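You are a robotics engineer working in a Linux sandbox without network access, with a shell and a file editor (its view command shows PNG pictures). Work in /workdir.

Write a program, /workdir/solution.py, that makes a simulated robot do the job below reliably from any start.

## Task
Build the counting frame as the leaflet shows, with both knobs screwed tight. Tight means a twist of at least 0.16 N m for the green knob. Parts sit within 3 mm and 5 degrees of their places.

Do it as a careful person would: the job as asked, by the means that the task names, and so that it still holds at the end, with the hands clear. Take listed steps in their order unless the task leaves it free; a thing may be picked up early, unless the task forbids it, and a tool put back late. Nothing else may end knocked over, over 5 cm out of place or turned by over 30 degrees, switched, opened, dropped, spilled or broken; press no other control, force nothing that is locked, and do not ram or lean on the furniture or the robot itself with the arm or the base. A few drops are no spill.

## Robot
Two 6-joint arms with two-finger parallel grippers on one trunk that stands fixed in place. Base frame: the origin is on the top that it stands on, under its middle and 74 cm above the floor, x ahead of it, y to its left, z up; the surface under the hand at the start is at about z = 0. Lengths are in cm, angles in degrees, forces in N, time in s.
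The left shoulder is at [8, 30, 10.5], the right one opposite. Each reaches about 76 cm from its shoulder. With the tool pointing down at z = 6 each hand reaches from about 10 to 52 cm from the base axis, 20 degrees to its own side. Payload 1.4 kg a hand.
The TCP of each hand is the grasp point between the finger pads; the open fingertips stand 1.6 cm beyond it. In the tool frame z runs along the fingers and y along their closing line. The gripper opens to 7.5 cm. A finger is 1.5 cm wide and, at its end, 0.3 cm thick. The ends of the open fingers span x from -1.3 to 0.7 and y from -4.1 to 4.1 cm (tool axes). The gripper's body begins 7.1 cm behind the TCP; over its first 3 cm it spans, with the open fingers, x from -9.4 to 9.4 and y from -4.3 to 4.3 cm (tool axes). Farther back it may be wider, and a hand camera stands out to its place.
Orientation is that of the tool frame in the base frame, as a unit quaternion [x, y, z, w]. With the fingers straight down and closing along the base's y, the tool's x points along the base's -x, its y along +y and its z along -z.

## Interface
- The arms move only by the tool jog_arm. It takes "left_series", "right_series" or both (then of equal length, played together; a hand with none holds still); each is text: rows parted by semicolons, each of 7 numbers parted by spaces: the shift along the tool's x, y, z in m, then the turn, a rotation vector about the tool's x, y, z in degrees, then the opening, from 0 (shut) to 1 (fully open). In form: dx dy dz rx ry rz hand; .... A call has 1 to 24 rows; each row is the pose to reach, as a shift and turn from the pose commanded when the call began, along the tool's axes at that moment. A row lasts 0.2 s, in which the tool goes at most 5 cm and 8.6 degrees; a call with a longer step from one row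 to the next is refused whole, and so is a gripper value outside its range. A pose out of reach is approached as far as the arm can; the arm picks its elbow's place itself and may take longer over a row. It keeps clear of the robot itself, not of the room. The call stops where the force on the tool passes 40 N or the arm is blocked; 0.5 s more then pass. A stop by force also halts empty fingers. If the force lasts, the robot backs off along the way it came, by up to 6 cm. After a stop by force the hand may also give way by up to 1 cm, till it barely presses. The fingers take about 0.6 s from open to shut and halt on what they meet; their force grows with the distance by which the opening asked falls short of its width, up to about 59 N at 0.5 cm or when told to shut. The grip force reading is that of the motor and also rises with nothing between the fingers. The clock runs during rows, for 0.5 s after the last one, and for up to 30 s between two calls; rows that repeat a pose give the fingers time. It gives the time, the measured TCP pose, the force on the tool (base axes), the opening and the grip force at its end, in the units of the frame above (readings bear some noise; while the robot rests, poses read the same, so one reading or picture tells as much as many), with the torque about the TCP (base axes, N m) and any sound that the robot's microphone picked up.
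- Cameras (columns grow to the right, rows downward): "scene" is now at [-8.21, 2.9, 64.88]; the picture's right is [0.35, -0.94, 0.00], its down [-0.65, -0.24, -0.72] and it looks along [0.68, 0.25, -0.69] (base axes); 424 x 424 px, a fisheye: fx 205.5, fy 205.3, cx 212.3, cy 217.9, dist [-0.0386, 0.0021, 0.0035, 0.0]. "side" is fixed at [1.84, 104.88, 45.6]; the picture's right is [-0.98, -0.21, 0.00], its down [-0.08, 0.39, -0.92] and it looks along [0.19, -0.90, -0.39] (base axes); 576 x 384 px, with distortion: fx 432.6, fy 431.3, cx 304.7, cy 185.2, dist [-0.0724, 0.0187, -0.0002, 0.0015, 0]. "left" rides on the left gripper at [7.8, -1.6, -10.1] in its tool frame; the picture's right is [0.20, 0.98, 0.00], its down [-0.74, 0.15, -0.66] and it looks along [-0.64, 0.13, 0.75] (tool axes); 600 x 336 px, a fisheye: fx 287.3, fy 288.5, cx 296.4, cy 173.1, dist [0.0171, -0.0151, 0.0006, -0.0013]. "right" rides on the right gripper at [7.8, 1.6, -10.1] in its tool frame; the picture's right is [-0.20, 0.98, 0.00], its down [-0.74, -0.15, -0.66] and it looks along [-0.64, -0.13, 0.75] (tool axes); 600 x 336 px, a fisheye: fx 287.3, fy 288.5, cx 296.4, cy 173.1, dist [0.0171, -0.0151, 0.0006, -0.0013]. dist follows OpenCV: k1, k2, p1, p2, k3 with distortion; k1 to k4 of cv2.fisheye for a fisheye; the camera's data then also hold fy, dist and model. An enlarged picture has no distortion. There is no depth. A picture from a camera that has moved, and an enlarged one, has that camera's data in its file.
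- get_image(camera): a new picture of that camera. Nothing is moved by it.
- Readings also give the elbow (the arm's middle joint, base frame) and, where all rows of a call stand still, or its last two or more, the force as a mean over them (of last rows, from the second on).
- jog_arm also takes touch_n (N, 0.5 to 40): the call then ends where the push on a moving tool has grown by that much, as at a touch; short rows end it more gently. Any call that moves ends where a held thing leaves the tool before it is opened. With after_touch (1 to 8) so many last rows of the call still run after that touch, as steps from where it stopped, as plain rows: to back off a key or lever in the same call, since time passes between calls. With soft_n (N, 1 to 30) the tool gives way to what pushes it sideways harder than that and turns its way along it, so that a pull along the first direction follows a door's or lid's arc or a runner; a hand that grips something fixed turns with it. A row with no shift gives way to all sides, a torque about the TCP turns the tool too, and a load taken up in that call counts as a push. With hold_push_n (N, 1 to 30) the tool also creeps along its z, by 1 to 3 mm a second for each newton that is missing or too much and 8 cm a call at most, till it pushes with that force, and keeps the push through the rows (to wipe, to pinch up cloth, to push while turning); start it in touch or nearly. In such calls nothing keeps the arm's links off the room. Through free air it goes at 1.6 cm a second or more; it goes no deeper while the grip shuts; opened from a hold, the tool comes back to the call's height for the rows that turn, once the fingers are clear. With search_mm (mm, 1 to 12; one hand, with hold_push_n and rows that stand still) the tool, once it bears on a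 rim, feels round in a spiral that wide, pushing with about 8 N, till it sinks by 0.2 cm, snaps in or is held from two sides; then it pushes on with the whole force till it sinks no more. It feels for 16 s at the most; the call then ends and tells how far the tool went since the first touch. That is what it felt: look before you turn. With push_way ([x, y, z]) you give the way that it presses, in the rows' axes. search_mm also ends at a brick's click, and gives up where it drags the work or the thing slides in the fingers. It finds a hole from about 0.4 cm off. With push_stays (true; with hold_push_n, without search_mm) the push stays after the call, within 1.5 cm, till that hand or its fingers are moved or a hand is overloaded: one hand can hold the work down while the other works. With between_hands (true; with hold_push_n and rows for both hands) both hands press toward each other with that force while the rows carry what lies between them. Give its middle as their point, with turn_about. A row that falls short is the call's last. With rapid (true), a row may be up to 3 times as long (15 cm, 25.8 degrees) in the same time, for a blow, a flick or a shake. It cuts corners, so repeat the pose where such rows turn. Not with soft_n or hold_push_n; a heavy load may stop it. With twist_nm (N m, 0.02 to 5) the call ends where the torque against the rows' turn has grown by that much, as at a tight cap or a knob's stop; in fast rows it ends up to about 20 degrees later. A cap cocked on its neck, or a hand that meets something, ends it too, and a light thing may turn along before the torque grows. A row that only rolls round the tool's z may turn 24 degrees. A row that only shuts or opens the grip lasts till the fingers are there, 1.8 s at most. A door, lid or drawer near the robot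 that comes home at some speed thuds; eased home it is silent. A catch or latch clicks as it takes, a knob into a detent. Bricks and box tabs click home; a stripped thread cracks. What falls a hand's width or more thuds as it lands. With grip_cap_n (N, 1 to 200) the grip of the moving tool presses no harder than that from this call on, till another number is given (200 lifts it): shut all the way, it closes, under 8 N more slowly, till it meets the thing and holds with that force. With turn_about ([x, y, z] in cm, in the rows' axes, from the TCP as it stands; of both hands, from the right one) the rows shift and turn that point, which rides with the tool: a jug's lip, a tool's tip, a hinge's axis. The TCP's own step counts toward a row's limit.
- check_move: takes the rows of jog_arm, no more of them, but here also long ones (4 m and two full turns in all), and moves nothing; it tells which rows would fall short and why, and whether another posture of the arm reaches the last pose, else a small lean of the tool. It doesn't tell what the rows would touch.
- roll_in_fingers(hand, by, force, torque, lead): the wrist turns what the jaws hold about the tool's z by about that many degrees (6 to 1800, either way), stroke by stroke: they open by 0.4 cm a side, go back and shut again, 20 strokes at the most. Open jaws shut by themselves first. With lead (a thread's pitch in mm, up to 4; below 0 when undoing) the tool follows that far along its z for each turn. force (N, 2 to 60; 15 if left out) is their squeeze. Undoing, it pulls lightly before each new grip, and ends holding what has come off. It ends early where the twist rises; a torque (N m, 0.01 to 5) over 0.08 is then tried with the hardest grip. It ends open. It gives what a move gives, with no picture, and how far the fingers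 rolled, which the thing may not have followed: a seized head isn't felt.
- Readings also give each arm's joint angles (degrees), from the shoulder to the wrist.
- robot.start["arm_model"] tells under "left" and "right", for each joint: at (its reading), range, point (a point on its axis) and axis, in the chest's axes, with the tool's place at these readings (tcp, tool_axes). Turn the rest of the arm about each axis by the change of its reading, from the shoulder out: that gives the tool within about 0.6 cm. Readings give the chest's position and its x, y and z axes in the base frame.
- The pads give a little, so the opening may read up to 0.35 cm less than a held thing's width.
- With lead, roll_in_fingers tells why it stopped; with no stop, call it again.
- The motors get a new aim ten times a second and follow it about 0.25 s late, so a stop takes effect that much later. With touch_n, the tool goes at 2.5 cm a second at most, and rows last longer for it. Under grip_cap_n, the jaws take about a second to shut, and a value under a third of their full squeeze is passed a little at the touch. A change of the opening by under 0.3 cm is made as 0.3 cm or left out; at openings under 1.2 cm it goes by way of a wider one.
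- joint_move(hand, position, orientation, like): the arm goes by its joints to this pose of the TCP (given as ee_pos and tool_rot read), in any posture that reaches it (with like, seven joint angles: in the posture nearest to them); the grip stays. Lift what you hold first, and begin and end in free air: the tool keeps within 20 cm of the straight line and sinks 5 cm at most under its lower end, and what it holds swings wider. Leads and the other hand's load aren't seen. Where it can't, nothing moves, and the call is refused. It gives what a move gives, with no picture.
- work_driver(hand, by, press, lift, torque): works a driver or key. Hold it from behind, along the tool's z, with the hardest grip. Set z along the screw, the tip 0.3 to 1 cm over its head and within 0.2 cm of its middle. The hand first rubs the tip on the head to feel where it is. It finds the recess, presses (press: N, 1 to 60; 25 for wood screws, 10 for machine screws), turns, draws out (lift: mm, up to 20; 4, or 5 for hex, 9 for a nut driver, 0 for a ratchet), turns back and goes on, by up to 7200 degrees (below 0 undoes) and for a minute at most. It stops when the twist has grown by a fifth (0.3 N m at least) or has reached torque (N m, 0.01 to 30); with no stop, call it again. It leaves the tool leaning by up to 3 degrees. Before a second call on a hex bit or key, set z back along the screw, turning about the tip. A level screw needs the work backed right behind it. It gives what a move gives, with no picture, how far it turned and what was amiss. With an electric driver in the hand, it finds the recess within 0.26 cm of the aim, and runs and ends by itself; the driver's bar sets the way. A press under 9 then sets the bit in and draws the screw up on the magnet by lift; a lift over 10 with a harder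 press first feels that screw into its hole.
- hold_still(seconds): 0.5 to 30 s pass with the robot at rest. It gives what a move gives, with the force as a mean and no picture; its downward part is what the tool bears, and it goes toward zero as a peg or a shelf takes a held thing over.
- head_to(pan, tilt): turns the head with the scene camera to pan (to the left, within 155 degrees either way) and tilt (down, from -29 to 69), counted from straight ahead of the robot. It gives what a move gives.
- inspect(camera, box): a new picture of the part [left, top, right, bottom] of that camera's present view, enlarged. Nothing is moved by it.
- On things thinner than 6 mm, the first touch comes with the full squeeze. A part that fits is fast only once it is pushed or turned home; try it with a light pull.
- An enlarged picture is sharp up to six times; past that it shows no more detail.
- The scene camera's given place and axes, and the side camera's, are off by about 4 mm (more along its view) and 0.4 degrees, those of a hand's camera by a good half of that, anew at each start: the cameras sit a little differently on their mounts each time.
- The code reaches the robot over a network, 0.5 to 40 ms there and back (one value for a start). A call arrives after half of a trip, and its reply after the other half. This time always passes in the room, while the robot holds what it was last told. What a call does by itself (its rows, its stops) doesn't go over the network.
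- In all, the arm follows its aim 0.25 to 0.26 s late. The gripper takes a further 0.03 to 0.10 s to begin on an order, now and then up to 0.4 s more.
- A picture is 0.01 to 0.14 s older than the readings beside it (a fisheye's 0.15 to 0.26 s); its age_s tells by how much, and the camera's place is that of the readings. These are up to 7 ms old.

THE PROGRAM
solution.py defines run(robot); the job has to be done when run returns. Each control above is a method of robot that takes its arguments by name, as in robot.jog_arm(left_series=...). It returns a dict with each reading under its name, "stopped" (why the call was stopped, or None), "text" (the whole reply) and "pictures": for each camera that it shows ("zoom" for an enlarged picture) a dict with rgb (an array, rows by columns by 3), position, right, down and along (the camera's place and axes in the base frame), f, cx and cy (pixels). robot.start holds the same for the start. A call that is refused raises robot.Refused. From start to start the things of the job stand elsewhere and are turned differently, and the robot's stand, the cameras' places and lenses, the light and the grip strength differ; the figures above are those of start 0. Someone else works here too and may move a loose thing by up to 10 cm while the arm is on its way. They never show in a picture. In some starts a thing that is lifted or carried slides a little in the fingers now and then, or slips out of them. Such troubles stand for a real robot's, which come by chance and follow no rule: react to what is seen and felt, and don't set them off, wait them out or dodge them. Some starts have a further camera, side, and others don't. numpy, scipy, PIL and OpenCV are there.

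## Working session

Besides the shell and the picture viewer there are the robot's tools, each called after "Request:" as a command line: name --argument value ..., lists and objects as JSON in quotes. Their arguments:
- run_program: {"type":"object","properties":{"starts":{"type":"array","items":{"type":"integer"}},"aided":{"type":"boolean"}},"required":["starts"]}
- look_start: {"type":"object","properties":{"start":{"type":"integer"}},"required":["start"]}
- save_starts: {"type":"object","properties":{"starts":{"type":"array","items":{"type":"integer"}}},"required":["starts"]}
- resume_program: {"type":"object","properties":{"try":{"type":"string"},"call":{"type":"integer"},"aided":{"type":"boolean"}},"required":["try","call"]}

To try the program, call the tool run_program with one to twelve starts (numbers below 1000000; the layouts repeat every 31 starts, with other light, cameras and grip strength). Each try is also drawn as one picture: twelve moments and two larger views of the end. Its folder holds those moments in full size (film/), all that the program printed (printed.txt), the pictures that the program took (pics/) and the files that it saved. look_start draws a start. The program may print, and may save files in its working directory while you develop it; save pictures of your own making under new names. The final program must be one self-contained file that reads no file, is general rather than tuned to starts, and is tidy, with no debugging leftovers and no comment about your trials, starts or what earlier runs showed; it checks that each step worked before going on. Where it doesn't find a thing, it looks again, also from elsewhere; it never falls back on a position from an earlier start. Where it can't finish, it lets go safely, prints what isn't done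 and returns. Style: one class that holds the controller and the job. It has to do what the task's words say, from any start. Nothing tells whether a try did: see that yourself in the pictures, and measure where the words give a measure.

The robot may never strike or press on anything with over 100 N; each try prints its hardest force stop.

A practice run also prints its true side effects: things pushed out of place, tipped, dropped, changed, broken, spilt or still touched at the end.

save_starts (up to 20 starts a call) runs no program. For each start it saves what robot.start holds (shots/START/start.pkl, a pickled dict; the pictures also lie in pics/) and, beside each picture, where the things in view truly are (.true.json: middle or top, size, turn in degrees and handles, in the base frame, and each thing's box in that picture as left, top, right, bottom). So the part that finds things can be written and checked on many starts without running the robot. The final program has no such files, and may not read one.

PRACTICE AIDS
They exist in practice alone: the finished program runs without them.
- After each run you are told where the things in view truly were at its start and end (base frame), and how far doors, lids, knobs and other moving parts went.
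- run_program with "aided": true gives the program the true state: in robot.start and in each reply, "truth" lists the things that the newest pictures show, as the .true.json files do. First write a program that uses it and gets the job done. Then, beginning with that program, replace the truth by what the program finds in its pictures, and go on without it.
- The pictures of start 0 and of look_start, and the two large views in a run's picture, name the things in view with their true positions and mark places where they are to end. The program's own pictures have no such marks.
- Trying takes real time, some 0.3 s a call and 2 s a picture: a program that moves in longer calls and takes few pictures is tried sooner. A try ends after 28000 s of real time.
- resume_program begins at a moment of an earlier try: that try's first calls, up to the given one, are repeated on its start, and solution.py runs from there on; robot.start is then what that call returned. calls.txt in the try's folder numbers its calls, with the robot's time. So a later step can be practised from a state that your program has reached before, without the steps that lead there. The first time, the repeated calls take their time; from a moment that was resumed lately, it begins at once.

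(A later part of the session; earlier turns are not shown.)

```bash
cd /workdir && cat src/f_handle.py
```

```text
    # ---- Choosing grips ------------------------------------------------------------------

    def rate(self, hand, poses, opening, ignore):
        """The cost of each row of tool poses, by reach, room and ease. Infinite where it cannot be done."""
        shoulder = self.arms[hand]['points'][0]
        offset = poses[:, 0, :3, 3] - shoulder
        roll = (heading(poses[:, 0, :3, 1]) - 90 - heading(offset) + 180) % 360 - 180
        costs = np.where((np.abs(roll) < 125) & (np.linalg.norm(offset, axis=1) < 70), (roll / 70) ** 2, np.inf)
        for snag in self.arms[hand]['snags']:
            costs += 4 * np.exp(-np.sum(((poses[:, 0] - snag) * [4, 4, 4, 0.25]) ** 2, axis=(1, 2)))
        margins, gaps = np.full(len(poses), 99.0), np.full(len(poses), 99.0)
        for column in range(poses.shape[1]):
            open_ = np.flatnonzero(np.isfinite(costs))
            if not len(open_):
                return costs
            angles, margin = self.solve(hand, poses[open_, column])
            margins[open_] = np.minimum(margins[open_], margin)
            gaps[open_] = np.minimum(gaps[open_], self.clearance(hand, angles, opening, None, ignore, alone=True))
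            costs[(margins < 0) | (gaps < 0.1)] = np.inf
        return costs + 2 * np.exp(-np.maximum(margins, 0) / 4) + 4 * np.exp(-np.maximum(gaps, 0) / 0.5)

    def holds(self, hand, kind, frame, grips, lift, name=None):
        """For each grip, the best tool pose that holds a part at a pose and lifts it from there, and its cost."""
        tools = frame @ upright([0, 0, 0], np.array(HANDLING[kind]['spins'], float)) @ grips[:, None]
        rows = np.stack([tools, pose(lift * UP) @ tools, tools @ pose([0, 0, -3])], 2)
        costs = self.rate(hand, rows.reshape(-1, 3, 4, 4), HANDLING[kind]['opening'], (name, 'table', 'tray'))
        costs = costs.reshape(tools.shape[:2])
        return tools[np.arange(len(tools)), costs.argmin(1)], costs.min(1)

    def options(self, kind, frame, name=None):
        """The tool poses and the costs, by hand and grip, of taking a named part from a pose, or of fitting any part there."""
        lift = LIFT if name else HANDLING[kind]['depth'] + HOVER + 0.6
        tools, costs = zip(*(self.holds(hand, kind, frame, HANDLING[kind]['grips'], lift, name) for hand in HANDS))
        return np.array(tools), np.array(costs)

    @staticmethod
    def cheapest(kind, costs):
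        """The hand and the grip that cost least, as an index, and that cost. Upright and central grips are liked."""
        grips = HANDLING[kind]['grips']
        tilts = np.degrees(np.arccos(-grips[:, 2, 2]))
        costs = costs + ((tilts - 14) / (14 if kind == 'rod' else 25)) ** 2 + 0.2 * np.abs(carry(grips, SEAT)[:, 0])
        index = np.unravel_index(costs.argmin(), costs.shape)
        return index, costs[index]

    def arc(self, hand, point, grip, name=None):
        """The longest clockwise run of azimuths through which a hand can turn a knob at a point."""
        azimuths = heading(point - self.arms[hand]['points'][0]) + np.arange(108, -109, -6)
        tools = upright(point, azimuths) @ grip
        rows = np.stack([tools, pose(HOVER * UP) @ tools], 1)
        free = np.flatnonzero(np.isfinite(self.rate(hand, rows, HANDLING['knob']['opening'], (name,))))
        return azimuths[max(np.split(free, np.flatnonzero(np.diff(free) > 1) + 1), key=len)]

    def arc_costs(self, point, name=None):
        """The costs of turning a knob at a point, by hand and grip. Close to the shoulder, a hand drags the base along."""
        radii = np.array([[np.linalg.norm((point - self.arms[hand]['points'][0])[:2])] for hand in HANDS])
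        sizes = np.array([[len(self.arc(hand, point, grip, name)) if grip[2, 2] > -0.95 and grip[0, 2] > 0 else 0
                           for grip in HANDLING['knob']['grips']] for hand in HANDS])
        return np.where(sizes > 10, (20 / np.maximum(sizes, 1)) ** 2 - 0.5 + np.maximum(20 - radii, 0) ** 2 / 3, np.inf)

    def room(self, name, frames):
        """How far a thing's footprint would be from all else on the table, at each of some poses."""
        part = SHAPES[self.things[name]['kind']][0]
        spans = [np.linspace(-half, half, int(half) + 2) for half in part['half'][:2]]
        points = carry(frames, lattice(*spans, [0])) * [1, 1, 0] + 0.2 * UP
        return np.min([self.distance(frame, solid_, points).min(1) for other, frame, solid_ in self.placed_solids()
                       if other != name and self.things[other]['parent'] is None], axis=0)

    def free_spots(self, name):
        """Poses on the bare table for a part, those handiest for both arms first."""
        kind = self.things[name]['kind']
        places = lattice(np.arange(12, 46, 3), np.arange(-39, 40, 3), [-SHAPES[kind][0]['points'][:, 2].min()])
        yaws = np.arange(0.0, {'rail': 180, 'rail on edge': 360}.get(kind, 20), 20)
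        spots = upright(np.repeat(places, len(yaws), 0), np.tile(yaws, len(places)))
        radii = np.array([np.linalg.norm(spots[:, :2, 3] - self.arms[hand]['points'][0, :2], axis=1) for hand in HANDS])
        gaps = self.room(name, spots)
        order = np.argsort(np.hypot(*(radii - 30)) - 2 * np.minimum(gaps, 5) + 4 * self.random.random(len(spots)))
        return spots[order[gaps[order] > 1.5]]

    # ---- Handling ------------------------------------------------------------------------

    def park(self, hand):
        posture = WAITING if self.arms[hand]['held'] else PARKED
        if np.abs(self.true_angles(hand) - posture).max() > 10:
            self.travel(hand, posture)

    def poise(self, hand, aim, spots, within):
        """Lines the hand up over a tool pose, so that the shoulder alone will lower it there, or till it has sunk that low.

        The pose is asked of aim after each look; spots are the points of the tool's frame that must be in line.
        Returns the shoulder's angle at that pose and the TCP's way for a degree of it.
        """
        for looks in range(5):
            posture = self.line(hand, aim(), 5)[-1]
            points = carry(self.where(hand), spots)
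            lever = np.linalg.norm(self.levers(hand, self.where(hand)[:3, 3])[1])
            raised = posture - SHOULDER * POISE / lever
            sunk = np.mean(points - carry(aim(), spots), axis=0)[2] < 0
            if looks and (sunk or self.astray(hand, posture, points) < (1.5 * within if looks < 4 else 0.5)):
                return posture[1], lever
            if looks == 4:
                raise RuntimeError(f'the {hand} hand does not line up')
            if not looks or np.abs(raised - self.true_angles(hand)).max() > 0.8:
                self.follow(hand, self.subdivide(hand, [self.true_angles(hand), raised], 0.8))
            self.settle(hand, posture, carry(self.where(hand), spots), within)
            self.peer(hand, carry(aim(), spots))

    def true_up(self, hand, goal, within):
        """Brings the fingers, which have come close to a tool pose, to within some distance of it."""
        posture, seat = self.line(hand, goal, 5)[-1], carry(goal, SEAT)
        lever = self.levers(hand, seat)[1]
        for _ in range(3):
            if self.astray(hand, posture, [seat]) > within:
                self.settle(hand, posture, [seat], 0.7 * within)
            short = (seat - carry(self.where(hand), SEAT)) @ unit(lever)
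            if abs(short) > within:
                self.nod(hand, self.true_angles(hand)[1] + short / np.linalg.norm(lever))
            miss = np.linalg.norm(carry(self.where(hand), SEAT) - seat)
            if miss < 0.45:
                break
        if miss > 0.75:
            raise RuntimeError(f'the {hand} hand does not get to {seat.round(1)}')

    def approach(self, hand, name, tool):
        """Sets the open fingers round a thing, with the tool at a pose that follows the thing's estimate."""
        kind = self.things[name]['kind']
        self.park(HANDS[hand == 'left'])
        self.arms[hand]['opening'] = HANDLING[kind]['opening']
        grip = inverse(self.where(name)) @ tool
        mark = 'base' if self.things[name]['parent'] == 'base' else name

        def aim(back):
            return self.where(name) @ grip @ pose(-back * UP)

        self.travel(hand, aim(4.5))
        self.watch(hand, mark)
        self.glide(hand, aim(2))
        self.watch(hand, mark)
        self.glide(hand, aim(0), 0.6)
        self.true_up(hand, aim(0), 0.18)

    def shut(self, hand, name):
        width = HANDLING[self.things[name]['kind']]['width']
        self.set_opening(hand, 0)
        if abs(self.width(hand) - width) > 0.15 + 0.1 * width:
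            raise RuntimeError(f'the {hand} hand has not got hold of the {name}')

    def take(self, hand, name, tool):
        """Grips a part with the tool at a pose, and lifts it."""
        kind = self.things[name]['kind']
        if kind == 'rod':
            self.loosen(name, [0.2, 0.2, 0, 1.5, 1.5, 0], self.where(name) @ pose(ROD_LENGTH / 2 * UP))
        self.approach(hand, name, tool)
        self.look(hand)
        self.shut(hand, name)
        self.arms[hand].update(held=name, origin=self.where(name))
        self.attach(name, hand)
        # The fingers centre what they shut on.
        seat = self.where(hand) @ pose(SEAT)
        spot = carry(inverse(self.where(name)), seat[:3, 3]) * UP
        self.loosen(name, [0.05, 0.5, 0.1, 2, 1, 2], seat)
        offsets = {'rod': ([0, 0, 0], [0, 0, -10]), 'rail': ([-10, 0, 0], [10, 0, 0], [0, 0, -5])}
        for offset in offsets.get(kind.split()[0], ([0, 0, 0],)):
            self.pin(name, spot + offset, hand, [0, 0, 0], [FREE, 0.05 + 0.01 * np.linalg.norm(offset), FREE])
        self.arms[hand]['as_taken'] = self.things[name]['pose']
        if kind == 'rod':
            self.draw_out(hand, name)
        else:
            self.glide(hand, pose(LIFT * UP) @ self.where(hand), 0.6)
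        self.watch(hand, name)

    def draw_out(self, hand, name):
        """Lifts a gripped rod out of the holder. It is stood more upright first, since a leaning rod jams."""
        foot = self.arms[hand]['origin'][:3, 3]
        frame = self.where(name)
        tool = pose(foot, turn(0.7 * np.degrees(np.cross(frame[:3, 2], UP))) @ frame[:3, :3]) @ inverse(self.things[name]['pose'])
        self.glide(hand, tool, 0.2)
        self.glide(hand, pose(LIFT * UP) @ tool, 0.4)
        if self.rods_risen(self.picture(hand)):
            self.glide(hand, tool, 0.4)
            self.release(hand)
            raise RuntimeError(f'the {name} sticks in the holder')

    def rods_risen(self, view):
        """Tells whether the rods that should stand in the holder reach higher than they did."""
        camera, fits = self.where(view['eye'] + ' eye'), []
        for rod in self.loose('rod'):
            if self.things[rod]['parent'] is None:
                axis = carry(self.where(rod), np.outer(ROD_LENGTH + np.linspace(0.8, 1.8, 6), UP))
                across = unit(np.cross(axis[0] - camera[:3, 3], UP))
                pixels = self.project(view, camera, axis + np.linspace(-1.5, 1.5, 11)[:, None, None] * across)
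                wood = self.sample(self.paint_map(view, 'wood'), pixels).mean(1)
                fits.append(wood[3:-3].max() - wood[[0, -1]].max())
        return len(fits) > 0 and np.mean(fits) > 0.65

    def tool_for(self, hand, goal, plan):
        """The tool pose that gives the held part a pose; the part may turn about its z to suit the planned tool pose."""
        kind, local = self.load(hand)
        spin = heading(plan[:3, 1]) - heading((goal @ inverse(local))[:3, 1])
        return goal @ upright([0, 0, 0], 180 * round(spin / 180) if 'rail' in kind else spin) @ inverse(local)

    def best_put(self, hand, goal, height):
        """The best tool pose for lowering the held part to a pose from a height, or None."""
        kind, local = self.load(hand)
        tools, costs = self.holds(hand, kind, goal, inverse(local)[None], height)
        return tools[0] if np.isfinite(costs[0]) else None

    def release(self, hand):
        name = self.arms[hand]['held']
        self.attach(name, None)
        self.arms[hand].update(held=None, engaged=False)
        self.set_opening(hand, HANDLING[self.things[name]['kind']]['opening'])

    def back_off(self, hand):
        self.glide(hand, self.where(hand) @ pose([0, 0, -3]))

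    def set_down(self, hand, spots):
        """Stands the held part on the first of some spots that the hand can reach."""
        name = self.arms[hand]['held']
        for spot in spots[:60]:
            plan = self.best_put(hand, spot, LIFT)
            if plan is not None:
                break
        else:
            raise RuntimeError(f'there is no place to set the {name} down')
        self.travel(hand, pose(LIFT * UP) @ plan)
        self.watch(hand, name)
        self.glide(hand, self.tool_for(hand, pose(-0.1 * UP) @ spot, plan), 0.4)
        self.release(hand)
        frame = self.where(name)
        self.put(name, self.things[name]['kind'], upright([*frame[:2, 3], spot[2, 3]], heading(frame[:3, 0])),
                 [0.3, 0.3, 0.03, 0, 0, 1])
        self.back_off(hand)
        self.look(hand)

    def put_back(self, hand):
        """Stands the held part where it was taken from, or else on the bare table."""
        self.set_down(hand, [self.arms[hand]['origin'], *self.free_spots(self.arms[hand]['held'])])

    def move(self, name, spots, suits=lambda costs: True):
        """Takes a part to the first spot that a hand can bring it to, and at which the costs of gripping it suit."""
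        kind = self.things[name]['kind']
        tools, takes = self.options(kind, self.where(name), name)
        for spot in spots[:60]:
            costs = self.options(kind, spot, name)[1]
            index, cost = self.cheapest(kind, takes + costs)
            if np.isfinite(cost) and suits(costs):
                self.take(HANDS[index[0]], name, tools[index])
                self.set_down(HANDS[index[0]], [spot])
                return
        raise RuntimeError(f'no hand can move the {name}')

    def fetch(self, names, put_costs):
        """Gets one of some like parts into a hand with a grip that suits its place. Returns that hand.

        The costs at the place are given by hand and grip. If no hand can do it all, the part goes by way of the table.
        """
        if not names:
            raise RuntimeError('a part is missing')
        for hand, arm in self.arms.items():
            if arm['held'] in names:
                return hand
        kind = self.things[names[0]]['kind']
        put_costs = put_costs + self.setbacks * self.random.random(put_costs.shape)     # to try other grips
        takes = [self.options(kind, self.where(name), name) for name in names]
        choices = [self.cheapest(kind, costs + put_costs) for _, costs in takes]
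        i = np.argmin([cost for _, cost in choices])
        index, cost = choices[i]
        if np.isfinite(cost):
            self.take(HANDS[index[0]], names[i], takes[i][0][index])
            return HANDS[index[0]]
        i = np.argmin([costs.min() for _, costs in takes])
        if kind == 'rod' or not np.isfinite(put_costs.min() + takes[i][1].min()):
            raise RuntimeError(f'no hand can bring the {names[i]} to its place')
        self.move(names[i], self.free_spots(names[i]), lambda costs: self.cheapest(kind, costs + put_costs)[1] < put_costs.min() + 3)
        return self.fetch([names[i]], put_costs)

    def enter(self, hand, goal, plan, spots, press):
        """Sets the held part onto or into its mate, which it first touches at the pose that goal gives.

        From there press takes over, with what poise has returned, and tells whether the part has gone in.
        """
        name = self.arms[hand]['held']
        if plan is None:
            raise RuntimeError(f'the {hand} hand cannot bring the {name} to its place')
        offset = np.zeros(3)

        def aim():
            return pose(offset) @ self.tool_for(hand, goal(), plan)

        self.park(HANDS[hand == 'left'])
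        self.travel(hand, pose(HOVER * UP) @ aim())
        self.watch(hand, name, 'base')
        # The hand's camera judges distance least well, so further tries lie nearer to it and farther from it.
        ahead = unit((self.where(hand + ' eye') - self.where(hand))[:3, 3] * [1, 1, 0])
        aside = np.cross(UP, ahead)
        for offset in (0 * ahead, 0 * ahead, 0.22 * ahead, -0.22 * ahead, 0.22 * aside, -0.22 * aside):
            lowering = self.poise(hand, aim, carry(self.things[name]['pose'], spots), 0.06)
            self.arms[hand]['engaged'] = self.load(hand)[0] in ('rail', 'knob')       # these may hold on to the base
            if press(*lowering):
                return
            self.glide(hand, pose((aim()[2, 3] + POISE - self.where(hand)[2, 3]) * UP) @ self.where(hand), 0.4)
            self.watch(hand, name, 'base')
            self.arms[hand]['engaged'] = False
        raise RuntimeError(f'the {name} does not go in')

    def slide_in(self, hand, goal, spots):
        """Enters the held part at the pose that goal gives, and lowers it from there by its depth."""
        name, depth = self.arms[hand]['held'], HANDLING[self.load(hand)[0]]['depth']
        plan = self.best_put(hand, pose(-depth * UP) @ goal(), depth + HOVER)

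        def press(angle, lever):
            if all(way - self.nod(hand, angle + way / lever) < sunk for way, sunk in ((1.0, 0.4), (1.7, 0.55))):
                return False
            self.glide(hand, self.tool_for(hand, pose(-(depth + 0.2) * UP) @ goal(), plan), 0.3)
            self.peer(hand, carry(self.where(name), spots))
            return self.where(name)[2, 3] < goal()[2, 3] - depth + 0.45

        self.enter(hand, goal, plan, spots, press)
```

```bash
cd /workdir && cat src/h_job.py
```

```text
    # ---- The steps -----------------------------------------------------------------------

    def on_base(self, x, z):
        return self.where('base') @ pose([x, 0, z])

    def seat(self, hand, x, z):
        """Lets go of the held part, which is now on the base. Returns its name."""
        name = self.arms[hand]['held']
        self.release(hand)
        self.put_on_base(name, self.things[name]['kind'], x, z)
        self.loosen('base', CREEP)
        return name

    def leave(self, hand, name):
        """Backs off from a part and makes sure that it is in its place."""
        self.back_off(hand)
        if not self.shows(self.picture(hand), name) and not self.shows(self.head_view(self.corners('base')), name):
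            raise RuntimeError(f'the {name} is not seen in its place')

    def share_rods(self, holes):
        """The least cost of taking the loose rods to some holes, and the rod that then goes to the first."""
        takes = {rod: self.options('rod', self.where(rod), rod)[1] for rod in self.loose('rod')}
        puts = [self.options('rod', self.on_base(x, HOLE_FLOOR))[1] for x in holes]
        return min((np.mean([min(self.cheapest('rod', takes[rod] + put)[1], 99) for rod, put in zip(order, puts)]), order[0])
                   for order in permutations(takes))

    def empty_holes(self):
        return [x for kind, x, _ in self.vacant() if kind == 'rod']

    def fit_rod(self, _, x, z):
        rods = self.loose('rod')
        if rods and not self.carrying():
            rods = [self.share_rods(self.empty_holes())[1]]
        hand = self.fetch(rods, self.options('rod', self.on_base(x, z))[1])
        self.slide_in(hand, lambda: self.on_base(x, PLATE_TOP), [[0, 0, 0]])
        self.leave(hand, self.seat(hand, x, z))

    def thread_bead(self, colour, x, z):
        rod = self.fitted('rod', x=x)[0]

        def on_top():
            return pose(carry(self.where(rod), [0, 0, ROD_LENGTH + BEAD_HEIGHT / 2]))

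        hand = self.fetch(self.loose(colour), self.options(colour, pose(-THREADED * UP) @ on_top())[1])
        self.slide_in(hand, on_top, [[0, 0, -BEAD_HEIGHT / 2]])
        self.loosen(rod, HANDLING['rod']['play'])
        self.leave(hand, self.seat(hand, x, z))

    def stands_on_edge(self):
        """Tells whether the loose rail looks, to the head, as if it stood on its edge. If so, it is entered like that."""
        view, before, beliefs = self.head_view(self.corners('rail')), self.snapshot(), []
        for kind in ('rail', 'rail on edge'):
            self.restore(before)
            self.put('rail', kind, self.where('rail'), PATTERNS['rail']['spread'])
            beliefs.append(self.belief(*self.track(view).get('rail', (0, 0))))
        if beliefs[1] > beliefs[0] + 0.08:
            return True
        self.restore(before)
        return False

    def lay_flat(self):
        """Lays the rail over from its edge onto the face that has the rods' sockets, which the head has to make out."""
        eye, sockets = self.head[:3, 3], lattice([x for _, _, x in ROWS], [0], [RAIL_WIDTH / 2])

        def in_view(frames):
            solids = [found for found in self.placed_solids() if found[0] != 'rail']
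            screened = self.hidden(eye, carry(frames, sockets).reshape(-1, 3), solids, -1).reshape(-1, 3).any(1)
            return ~screened & (np.abs(np.sum(frames[:, :3, 1] * unit(eye - frames[:, :3, 3]), axis=1)) > 0.3)

        if not in_view(self.where('rail')[None])[0]:
            spots = self.free_spots('rail')
            self.move('rail', spots[in_view(spots)], lambda costs: costs.min() < 3)
            for hand in HANDS:
                self.park(hand)
        view = self.head_view(self.corners('rail'))
        if not self.shows(view, 'rail'):
            raise RuntimeError('the rail is not where it was')
        near = np.sign(carry(inverse(self.where('rail')), eye)[1])
        patches = sockets[:, None] + lattice(np.linspace(-1.2, 1.2, 13), [near * RAIL_HEIGHT / 2], np.linspace(-0.6, 0.6, 7))
        levels = self.sample(view['level'], self.project(view, self.where('scene eye'), carry(self.where('rail'), patches)))
        side = near if np.median(np.median(levels, axis=1) - levels.min(1)) > 0.25 else -near
        leaning = pose([0, -2.2 * side, 0.6], turn([-45 * side, 0, 0]))
        self.move('rail', self.free_spots('rail') @ leaning, lambda costs: costs.min() < 3)

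    def fit_rail(self, _, x, z):
        if self.setbacks and self.loose('rail') and not self.carrying() and self.stands_on_edge():
            self.lay_flat()
            self.survey()
        hand = self.fetch(self.loose('rail'), self.options('rail', self.on_base(x, z))[1])
        self.slide_in(hand, lambda: self.on_base(x, STUD_TOP), [[-POST_X, 0, 0], [POST_X, 0, 0]])
        self.leave(hand, self.seat(hand, x, z))

    def swing(self, hand, point, grip, azimuths, **options):
        """Turns the hand about the vertical through a point."""
        self.follow(hand, self.solve(hand, upright(point, azimuths) @ grip)[0], **options)

    def start_knob(self, _, x, z):
        hand = self.fetch(self.loose('knob'), self.arc_costs(self.on_base(x, KNOB_SEATED)[:3, 3]))
        name = self.arms[hand]['held']
        grip = inverse(self.things[name]['pose'])
        grip = upright([0, 0, 0], 90 - heading(grip[:3, 1])) @ grip
        azimuths = self.arc(hand, self.on_base(x, z)[:3, 3], grip)

        def touching():
            return self.on_base(x, STUD_TOP + KNOB_HEIGHT / 2)

        def screw_on(angle, lever):
            self.nod(hand, angle + 0.4 / lever)
            point = touching()[:3, 3]
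            self.swing(hand, point - 0.5 * UP, grip, azimuths[3:], push=3)
            self.watch(hand, name, 'base')
            offset = self.where(name)[:3, 3] - point
            if offset[2] < -0.28 and np.hypot(*offset[:2]) < 0.6:
                return True
            self.swing(hand, point + 0.5 * UP, grip, np.append(azimuths[-1], azimuths[::-1]))      # and farther back
            return False

        plan = upright(touching()[:3, 3], azimuths[2]) @ grip if len(azimuths) > 8 else None
        self.enter(hand, touching, plan, [[0, 0, -KNOB_HEIGHT / 2]], screw_on)
        point = self.where(name)[:3, 3]
        self.swing(hand, point, grip, azimuths[-1:])
        self.seat(hand, x, point[2])
        self.turned[x] = azimuths[2] - azimuths[-1]
        self.swing(hand, point, grip, azimuths[:len(azimuths) // 2:-1])
        self.leave(hand, name)

    def wind(self, hand, x, grip, azimuths, home, idle):
        """Turns the gripped knob through one stroke, or till it is tight. Returns the azimuth at which it has ended.

        The hand bears down, so that the table holds the base, and toward the knob's home, so that it does not creep off.
        Near the seat it goes in steps and reads the twist after each, against the readings in idle, to which it adds.
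        """
        name = self.fitted('knob', x=x)[0]
        point, azimuth = self.where(name)[:3, 3], azimuths[0]
        pivot = point + np.clip(home - point, -0.7, 0.7) * [1, 1, 0]
        while x not in self.tight and azimuth > azimuths[-1] + 5:
            free = THREAD_ANGLE - 70 - self.turned[x]
            angle = min(azimuth - azimuths[-1], 9 if idle[-1] > np.median(idle) + 0.08 else max(free, 18))
            part = azimuth - np.linspace(0, angle, int(angle / 6.5) + 2)[1:]
            try:
                self.swing(hand, pivot, grip, part, **(dict(push=6, twist_nm=0.4) if angle > 25 else dict(push=10)))
            except RuntimeError:
                self.turned[x] = max(self.turned[x], THREAD_ANGLE - 70)     # it may have met its seat
                raise
            azimuth, self.turned[x] = part[-1], self.turned[x] + angle
            idle.append(self.reading[hand + '_torque'][2])
            if idle[-1] > np.median(idle) + TIGHT and idle[-2] > np.median(idle) + TIGHT / 2:
                self.tight.add(x)
        self.swing(hand, point, grip, [azimuth])
        self.set_opening(hand, HANDLING['knob']['opening'])
        sunk = THREAD_PITCH * (azimuths[0] - azimuth) / 360
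        self.things[name]['pose'] = pose([x, 0, max(self.things[name]['pose'][2, 3] - sunk, KNOB_SEATED)])
        self.loosen(name, [0, 0, 0.02, 0, 0, 0])
        return azimuth

    def tighten(self, x):
        name = self.fitted('knob', x=x)[0]

        def centre():
            return self.where(name)[:3, 3]

        def swing_to(goal):
            self.swing(hand, centre(), grip, np.linspace(azimuth, goal, int(abs(goal - azimuth) / 7.5) + 2)[1:], ease=True)
            self.watch(hand, 'base')

        (side, choice), cost = self.cheapest('knob', 5 * self.arc_costs(centre(), name))
        if not np.isfinite(cost):
            raise RuntimeError(f'no hand can turn the {name}')
        hand, grip = HANDS[side], HANDLING['knob']['grips'][choice]
        azimuths = self.arc(hand, centre(), grip, name)
        azimuth, idle = np.median(azimuths), [0.12] * 3
        self.approach(hand, name, upright(centre(), azimuth) @ grip)
        home = centre()
        while x not in self.tight and self.turned[x] < 1.6 * THREAD_ANGLE:
            azimuths = self.arc(hand, centre(), grip, name)
            if len(azimuths) < 7:
                raise RuntimeError(f'the {hand} hand has no room to turn the {name}')
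            swing_to(azimuths[0])
            self.true_up(hand, upright(centre(), azimuths[0]) @ grip, 0.3)
            self.shut(hand, name)
            azimuth = self.wind(hand, x, grip, azimuths, home, idle)
            self.setbacks = 0
        swing_to(np.median(azimuths))
        self.back_off(hand)
        if x not in self.tight:
            raise RuntimeError(f'the {name} does not get tight')

    # ---- The job -------------------------------------------------------------------------

    def steps_left(self):
        """What is still to be done, in order: a description, a method and its arguments for each step."""
        methods = dict(rod=self.fit_rod, rail=self.fit_rail, knob=self.start_knob)
        return ([(f'a {kind} bead' if kind in COLOURS else f'a {kind}', methods.get(kind, self.thread_bead), kind, x, z)
                 for kind, x, z in self.vacant()]
                + [('tightening a knob', self.tighten, x) for x in self.turned if x not in self.tight])

    def toil(self):
        """The cost of the hardest fitting still to come, with the base where it stands."""
        def costs():
            for x in set(self.turned) - self.tight:
                yield self.cheapest('knob', self.arc_costs(self.on_base(x, KNOB_SEATED)[:3, 3], *self.fitted('knob', x=x)))[1]
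            if not self.fitted('rail'):
                yield self.cheapest('rail', self.options('rail', self.on_base(0, POST_TOP))[1])[1]
            for colour, count, x in ROWS:
                if len(self.fitted(colour)) < count:
                    yield self.cheapest(colour, self.options(colour, self.on_base(x, HOLE_FLOOR + ROD_LENGTH - 0.4))[1])[1]
            if self.empty_holes() and self.loose('rod'):
                yield self.share_rods(self.empty_holes())[0]

        worst = 0
        for cost in costs():
            worst = max(worst, cost)
            if worst > 20:
                break
        return worst

    def better_place(self, handle):
        """Poses on a way for the base to a nearby place that suits the arms, with the hand and the grip to take it there.

        There are none if its present place will do, or if no better one is found.
        """
        here, start = self.toil(), self.where('base')
        if here < 4:
            return None
        moves = lattice(range(-12, 13, 2), range(-12, 13, 2), range(-45, 46, 15))
        parts, spins = np.linspace(0, 1, 9)[:, None], upright([0, 0, 0], np.array(HANDLING[handle]['spins'], float))
        grips = (inverse(start) @ self.where(handle) @ spins[:, None] @ HANDLING[handle]['grips']).reshape(-1, 4, 4)
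        best, tried = (here - 0.7, None), 0
        for dx, dy, yaw in moves[np.argsort(np.linalg.norm(moves * [1, 1, 0.2], axis=1))]:
            frames = pose(start[:3, 3] + parts * [dx, dy, 0], turn(parts * yaw * UP) @ start[:3, :3])
            gaps = self.room('base', frames)
            if gaps[-1] < 1.5 or gaps.min() < min(gaps[0], 1.2) - 0.2:
                continue
            self.things['base']['pose'] = frames[-1]
            toil = self.toil()
            self.things['base']['pose'] = start
            if toil < best[0]:
                rows = np.concatenate([frames[::2] @ grips[:, None], start @ grips[:, None] @ pose([0, 0, -4.5])], 1)
                costs = np.array([self.rate(hand, rows, HANDLING[handle]['opening'], ('base', handle)) for hand in HANDS])
                if np.isfinite(costs.min()):
                    side, choice = np.unravel_index(costs.argmin(), costs.shape)
                    best = (toil, (frames, HANDS[side], grips[choice]))
            tried += 1
            if best[0] < 2.3 + tried / 100 or tried > 200:
                break
        return best[1]

    def shift_base(self, handle, frames, hand, grip):
        """Carries the base through some poses by a post or by its rail. A rail that no knobs hold yet can only slide it."""
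        self.approach(hand, handle, frames[0] @ grip)
        self.shut(hand, handle)
        grip = inverse(self.where('base')) @ self.where(hand)
        height, weight = (1.0, BASE_WEIGHT) if handle == 'base' else (1.5, FRAME_WEIGHT) if len(self.fitted('knob')) == 2 else (0, 0)
        way = pose(height * UP) @ frames @ inverse(frames[0]) @ self.where(hand)
        corners = [self.true_angles(hand), *self.solve(hand, way, self.true_angles(hand))[0]]
        self.follow(hand, self.subdivide(hand, corners, 0.8), push=-weight)
        frame = self.where(hand) @ inverse(grip)
        self.put('base', 'base', upright([*frame[:2, 3], 0], heading(frame[:3, 0])), [0.5, 0.5, 0, 0, 0, 3])
        self.glide(hand, self.where('base') @ grip, 0.3)
        self.withdraw(hand)

    def rise(self, hand):
        """Lifts a hand straight up from among the things, leaning it outward as far as the wrist needs."""
        frame = self.where(hand)
        outward = np.cross(unit((frame[:3, 3] - self.arms[hand]['points'][0]) * [1, 1, 0]), UP)
        for height, tilt in ((18, 10), (24, 24)):
            self.glide(hand, pose([*frame[:2, 3], height], turn(tilt * outward) @ frame[:3, :3]), 1.5)

    def withdraw(self, hand):
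        """Gets a hand clear of what it was working on. It keeps a part that it carries, unless that is on the base."""
        arm = self.arms[hand]
        if np.abs(self.true_angles(hand) - PARKED).max() < 10:
            return
        if arm['engaged']:
            self.release(hand)
        if not arm['held'] and arm['opening'] < 1:
            self.set_opening(hand, min(self.width(hand) + 2, FULL_OPENING))
        for goal in (pose(LIFT * UP) @ self.where(hand), self.where(hand) @ pose([0, 0, -3]))[::1 if arm['held'] else -1]:
            if self.solve(hand, goal, self.true_angles(hand))[1][0] > -2:
                self.glide(hand, goal)
                return

    def take_stock(self):
        """Draws the hands back, looks at everything anew, and moves the base if it stands badly for the arms.

        After repeated setbacks, a held part is put back first. A rod stands nowhere but in its holder.
        """
        for hand, arm in self.arms.items():
            self.withdraw(hand)
            if arm['held'] and self.load(hand)[0] != 'rod' and self.setbacks > 1:
                self.put_back(hand)
            elif arm['held'] and self.setbacks > 2:
                self.things[arm['held']]['pose'] = arm['as_taken']
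                self.set_down(hand, [arm['origin']])
        self.survey()
        for _ in range(3):
            handle = 'rail' if self.fitted('rail') else 'base'
            plan = None if self.carrying() else self.better_place(handle)
            if plan is None:
                break
            self.shift_base(handle, *plan)
            self.survey()

    def attempt(self, action, *arguments):
        """Does something and tells whether it has worked."""
        try:
            action(*arguments)
            return True
        except (RuntimeError, np.linalg.LinAlgError, self.robot.Refused) as trouble:
            print(f'Setback: {trouble}.')
            return False

    def work(self):
        """Takes the steps in turn. It takes stock at first, after each setback and at the end."""
        surveyed = False
        for _ in range(60):
            if self.setbacks > 5:
                return
            if not surveyed:
                worked = surveyed = self.attempt(self.take_stock)
                if worked and not self.steps_left():
                    return
            else:
                worked = self.attempt(*self.steps_left()[0][1:])
                surveyed = worked and bool(self.steps_left())
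                if worked:
                    self.setbacks = 0
            self.setbacks += not worked

    def calibrate(self, hand):
        """Parks a hand, and learns how its camera sits from the fingers' outlines before the backgrounds on the way."""
        fingers, views = [hand + ' finger+', hand + ' finger-'], [self.picture(hand)]
        for move in (self.rise, self.park):
            self.attempt(move, hand)
            views.append(self.picture(hand))
        before, best = self.snapshot(), (-1, None)
        for order in permutations(views):
            self.restore(before)
            score = sum(self.belief(*found) for view in order for found in self.track(view, fingers).values())
            if score > best[0]:
                best = (score, self.snapshot())
        self.restore(best[1])

    def build(self):
        try:
            for hand in HANDS:
                self.calibrate(hand)
            self.work()
        finally:
            self.finish()

    def finish(self):
        """Lets go of what is still held, takes the hands away and tells how the job stands."""
        for hand, arm in self.arms.items():
            self.attempt(self.withdraw, hand)
            if arm['held']:
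                self.attempt(self.put_back, hand)
            self.attempt(self.park, hand)
        left = [description for description, *_ in self.steps_left()]
        print('Not done: ' + ', '.join(left) + '.' if left else 'The counting frame is built.')
```

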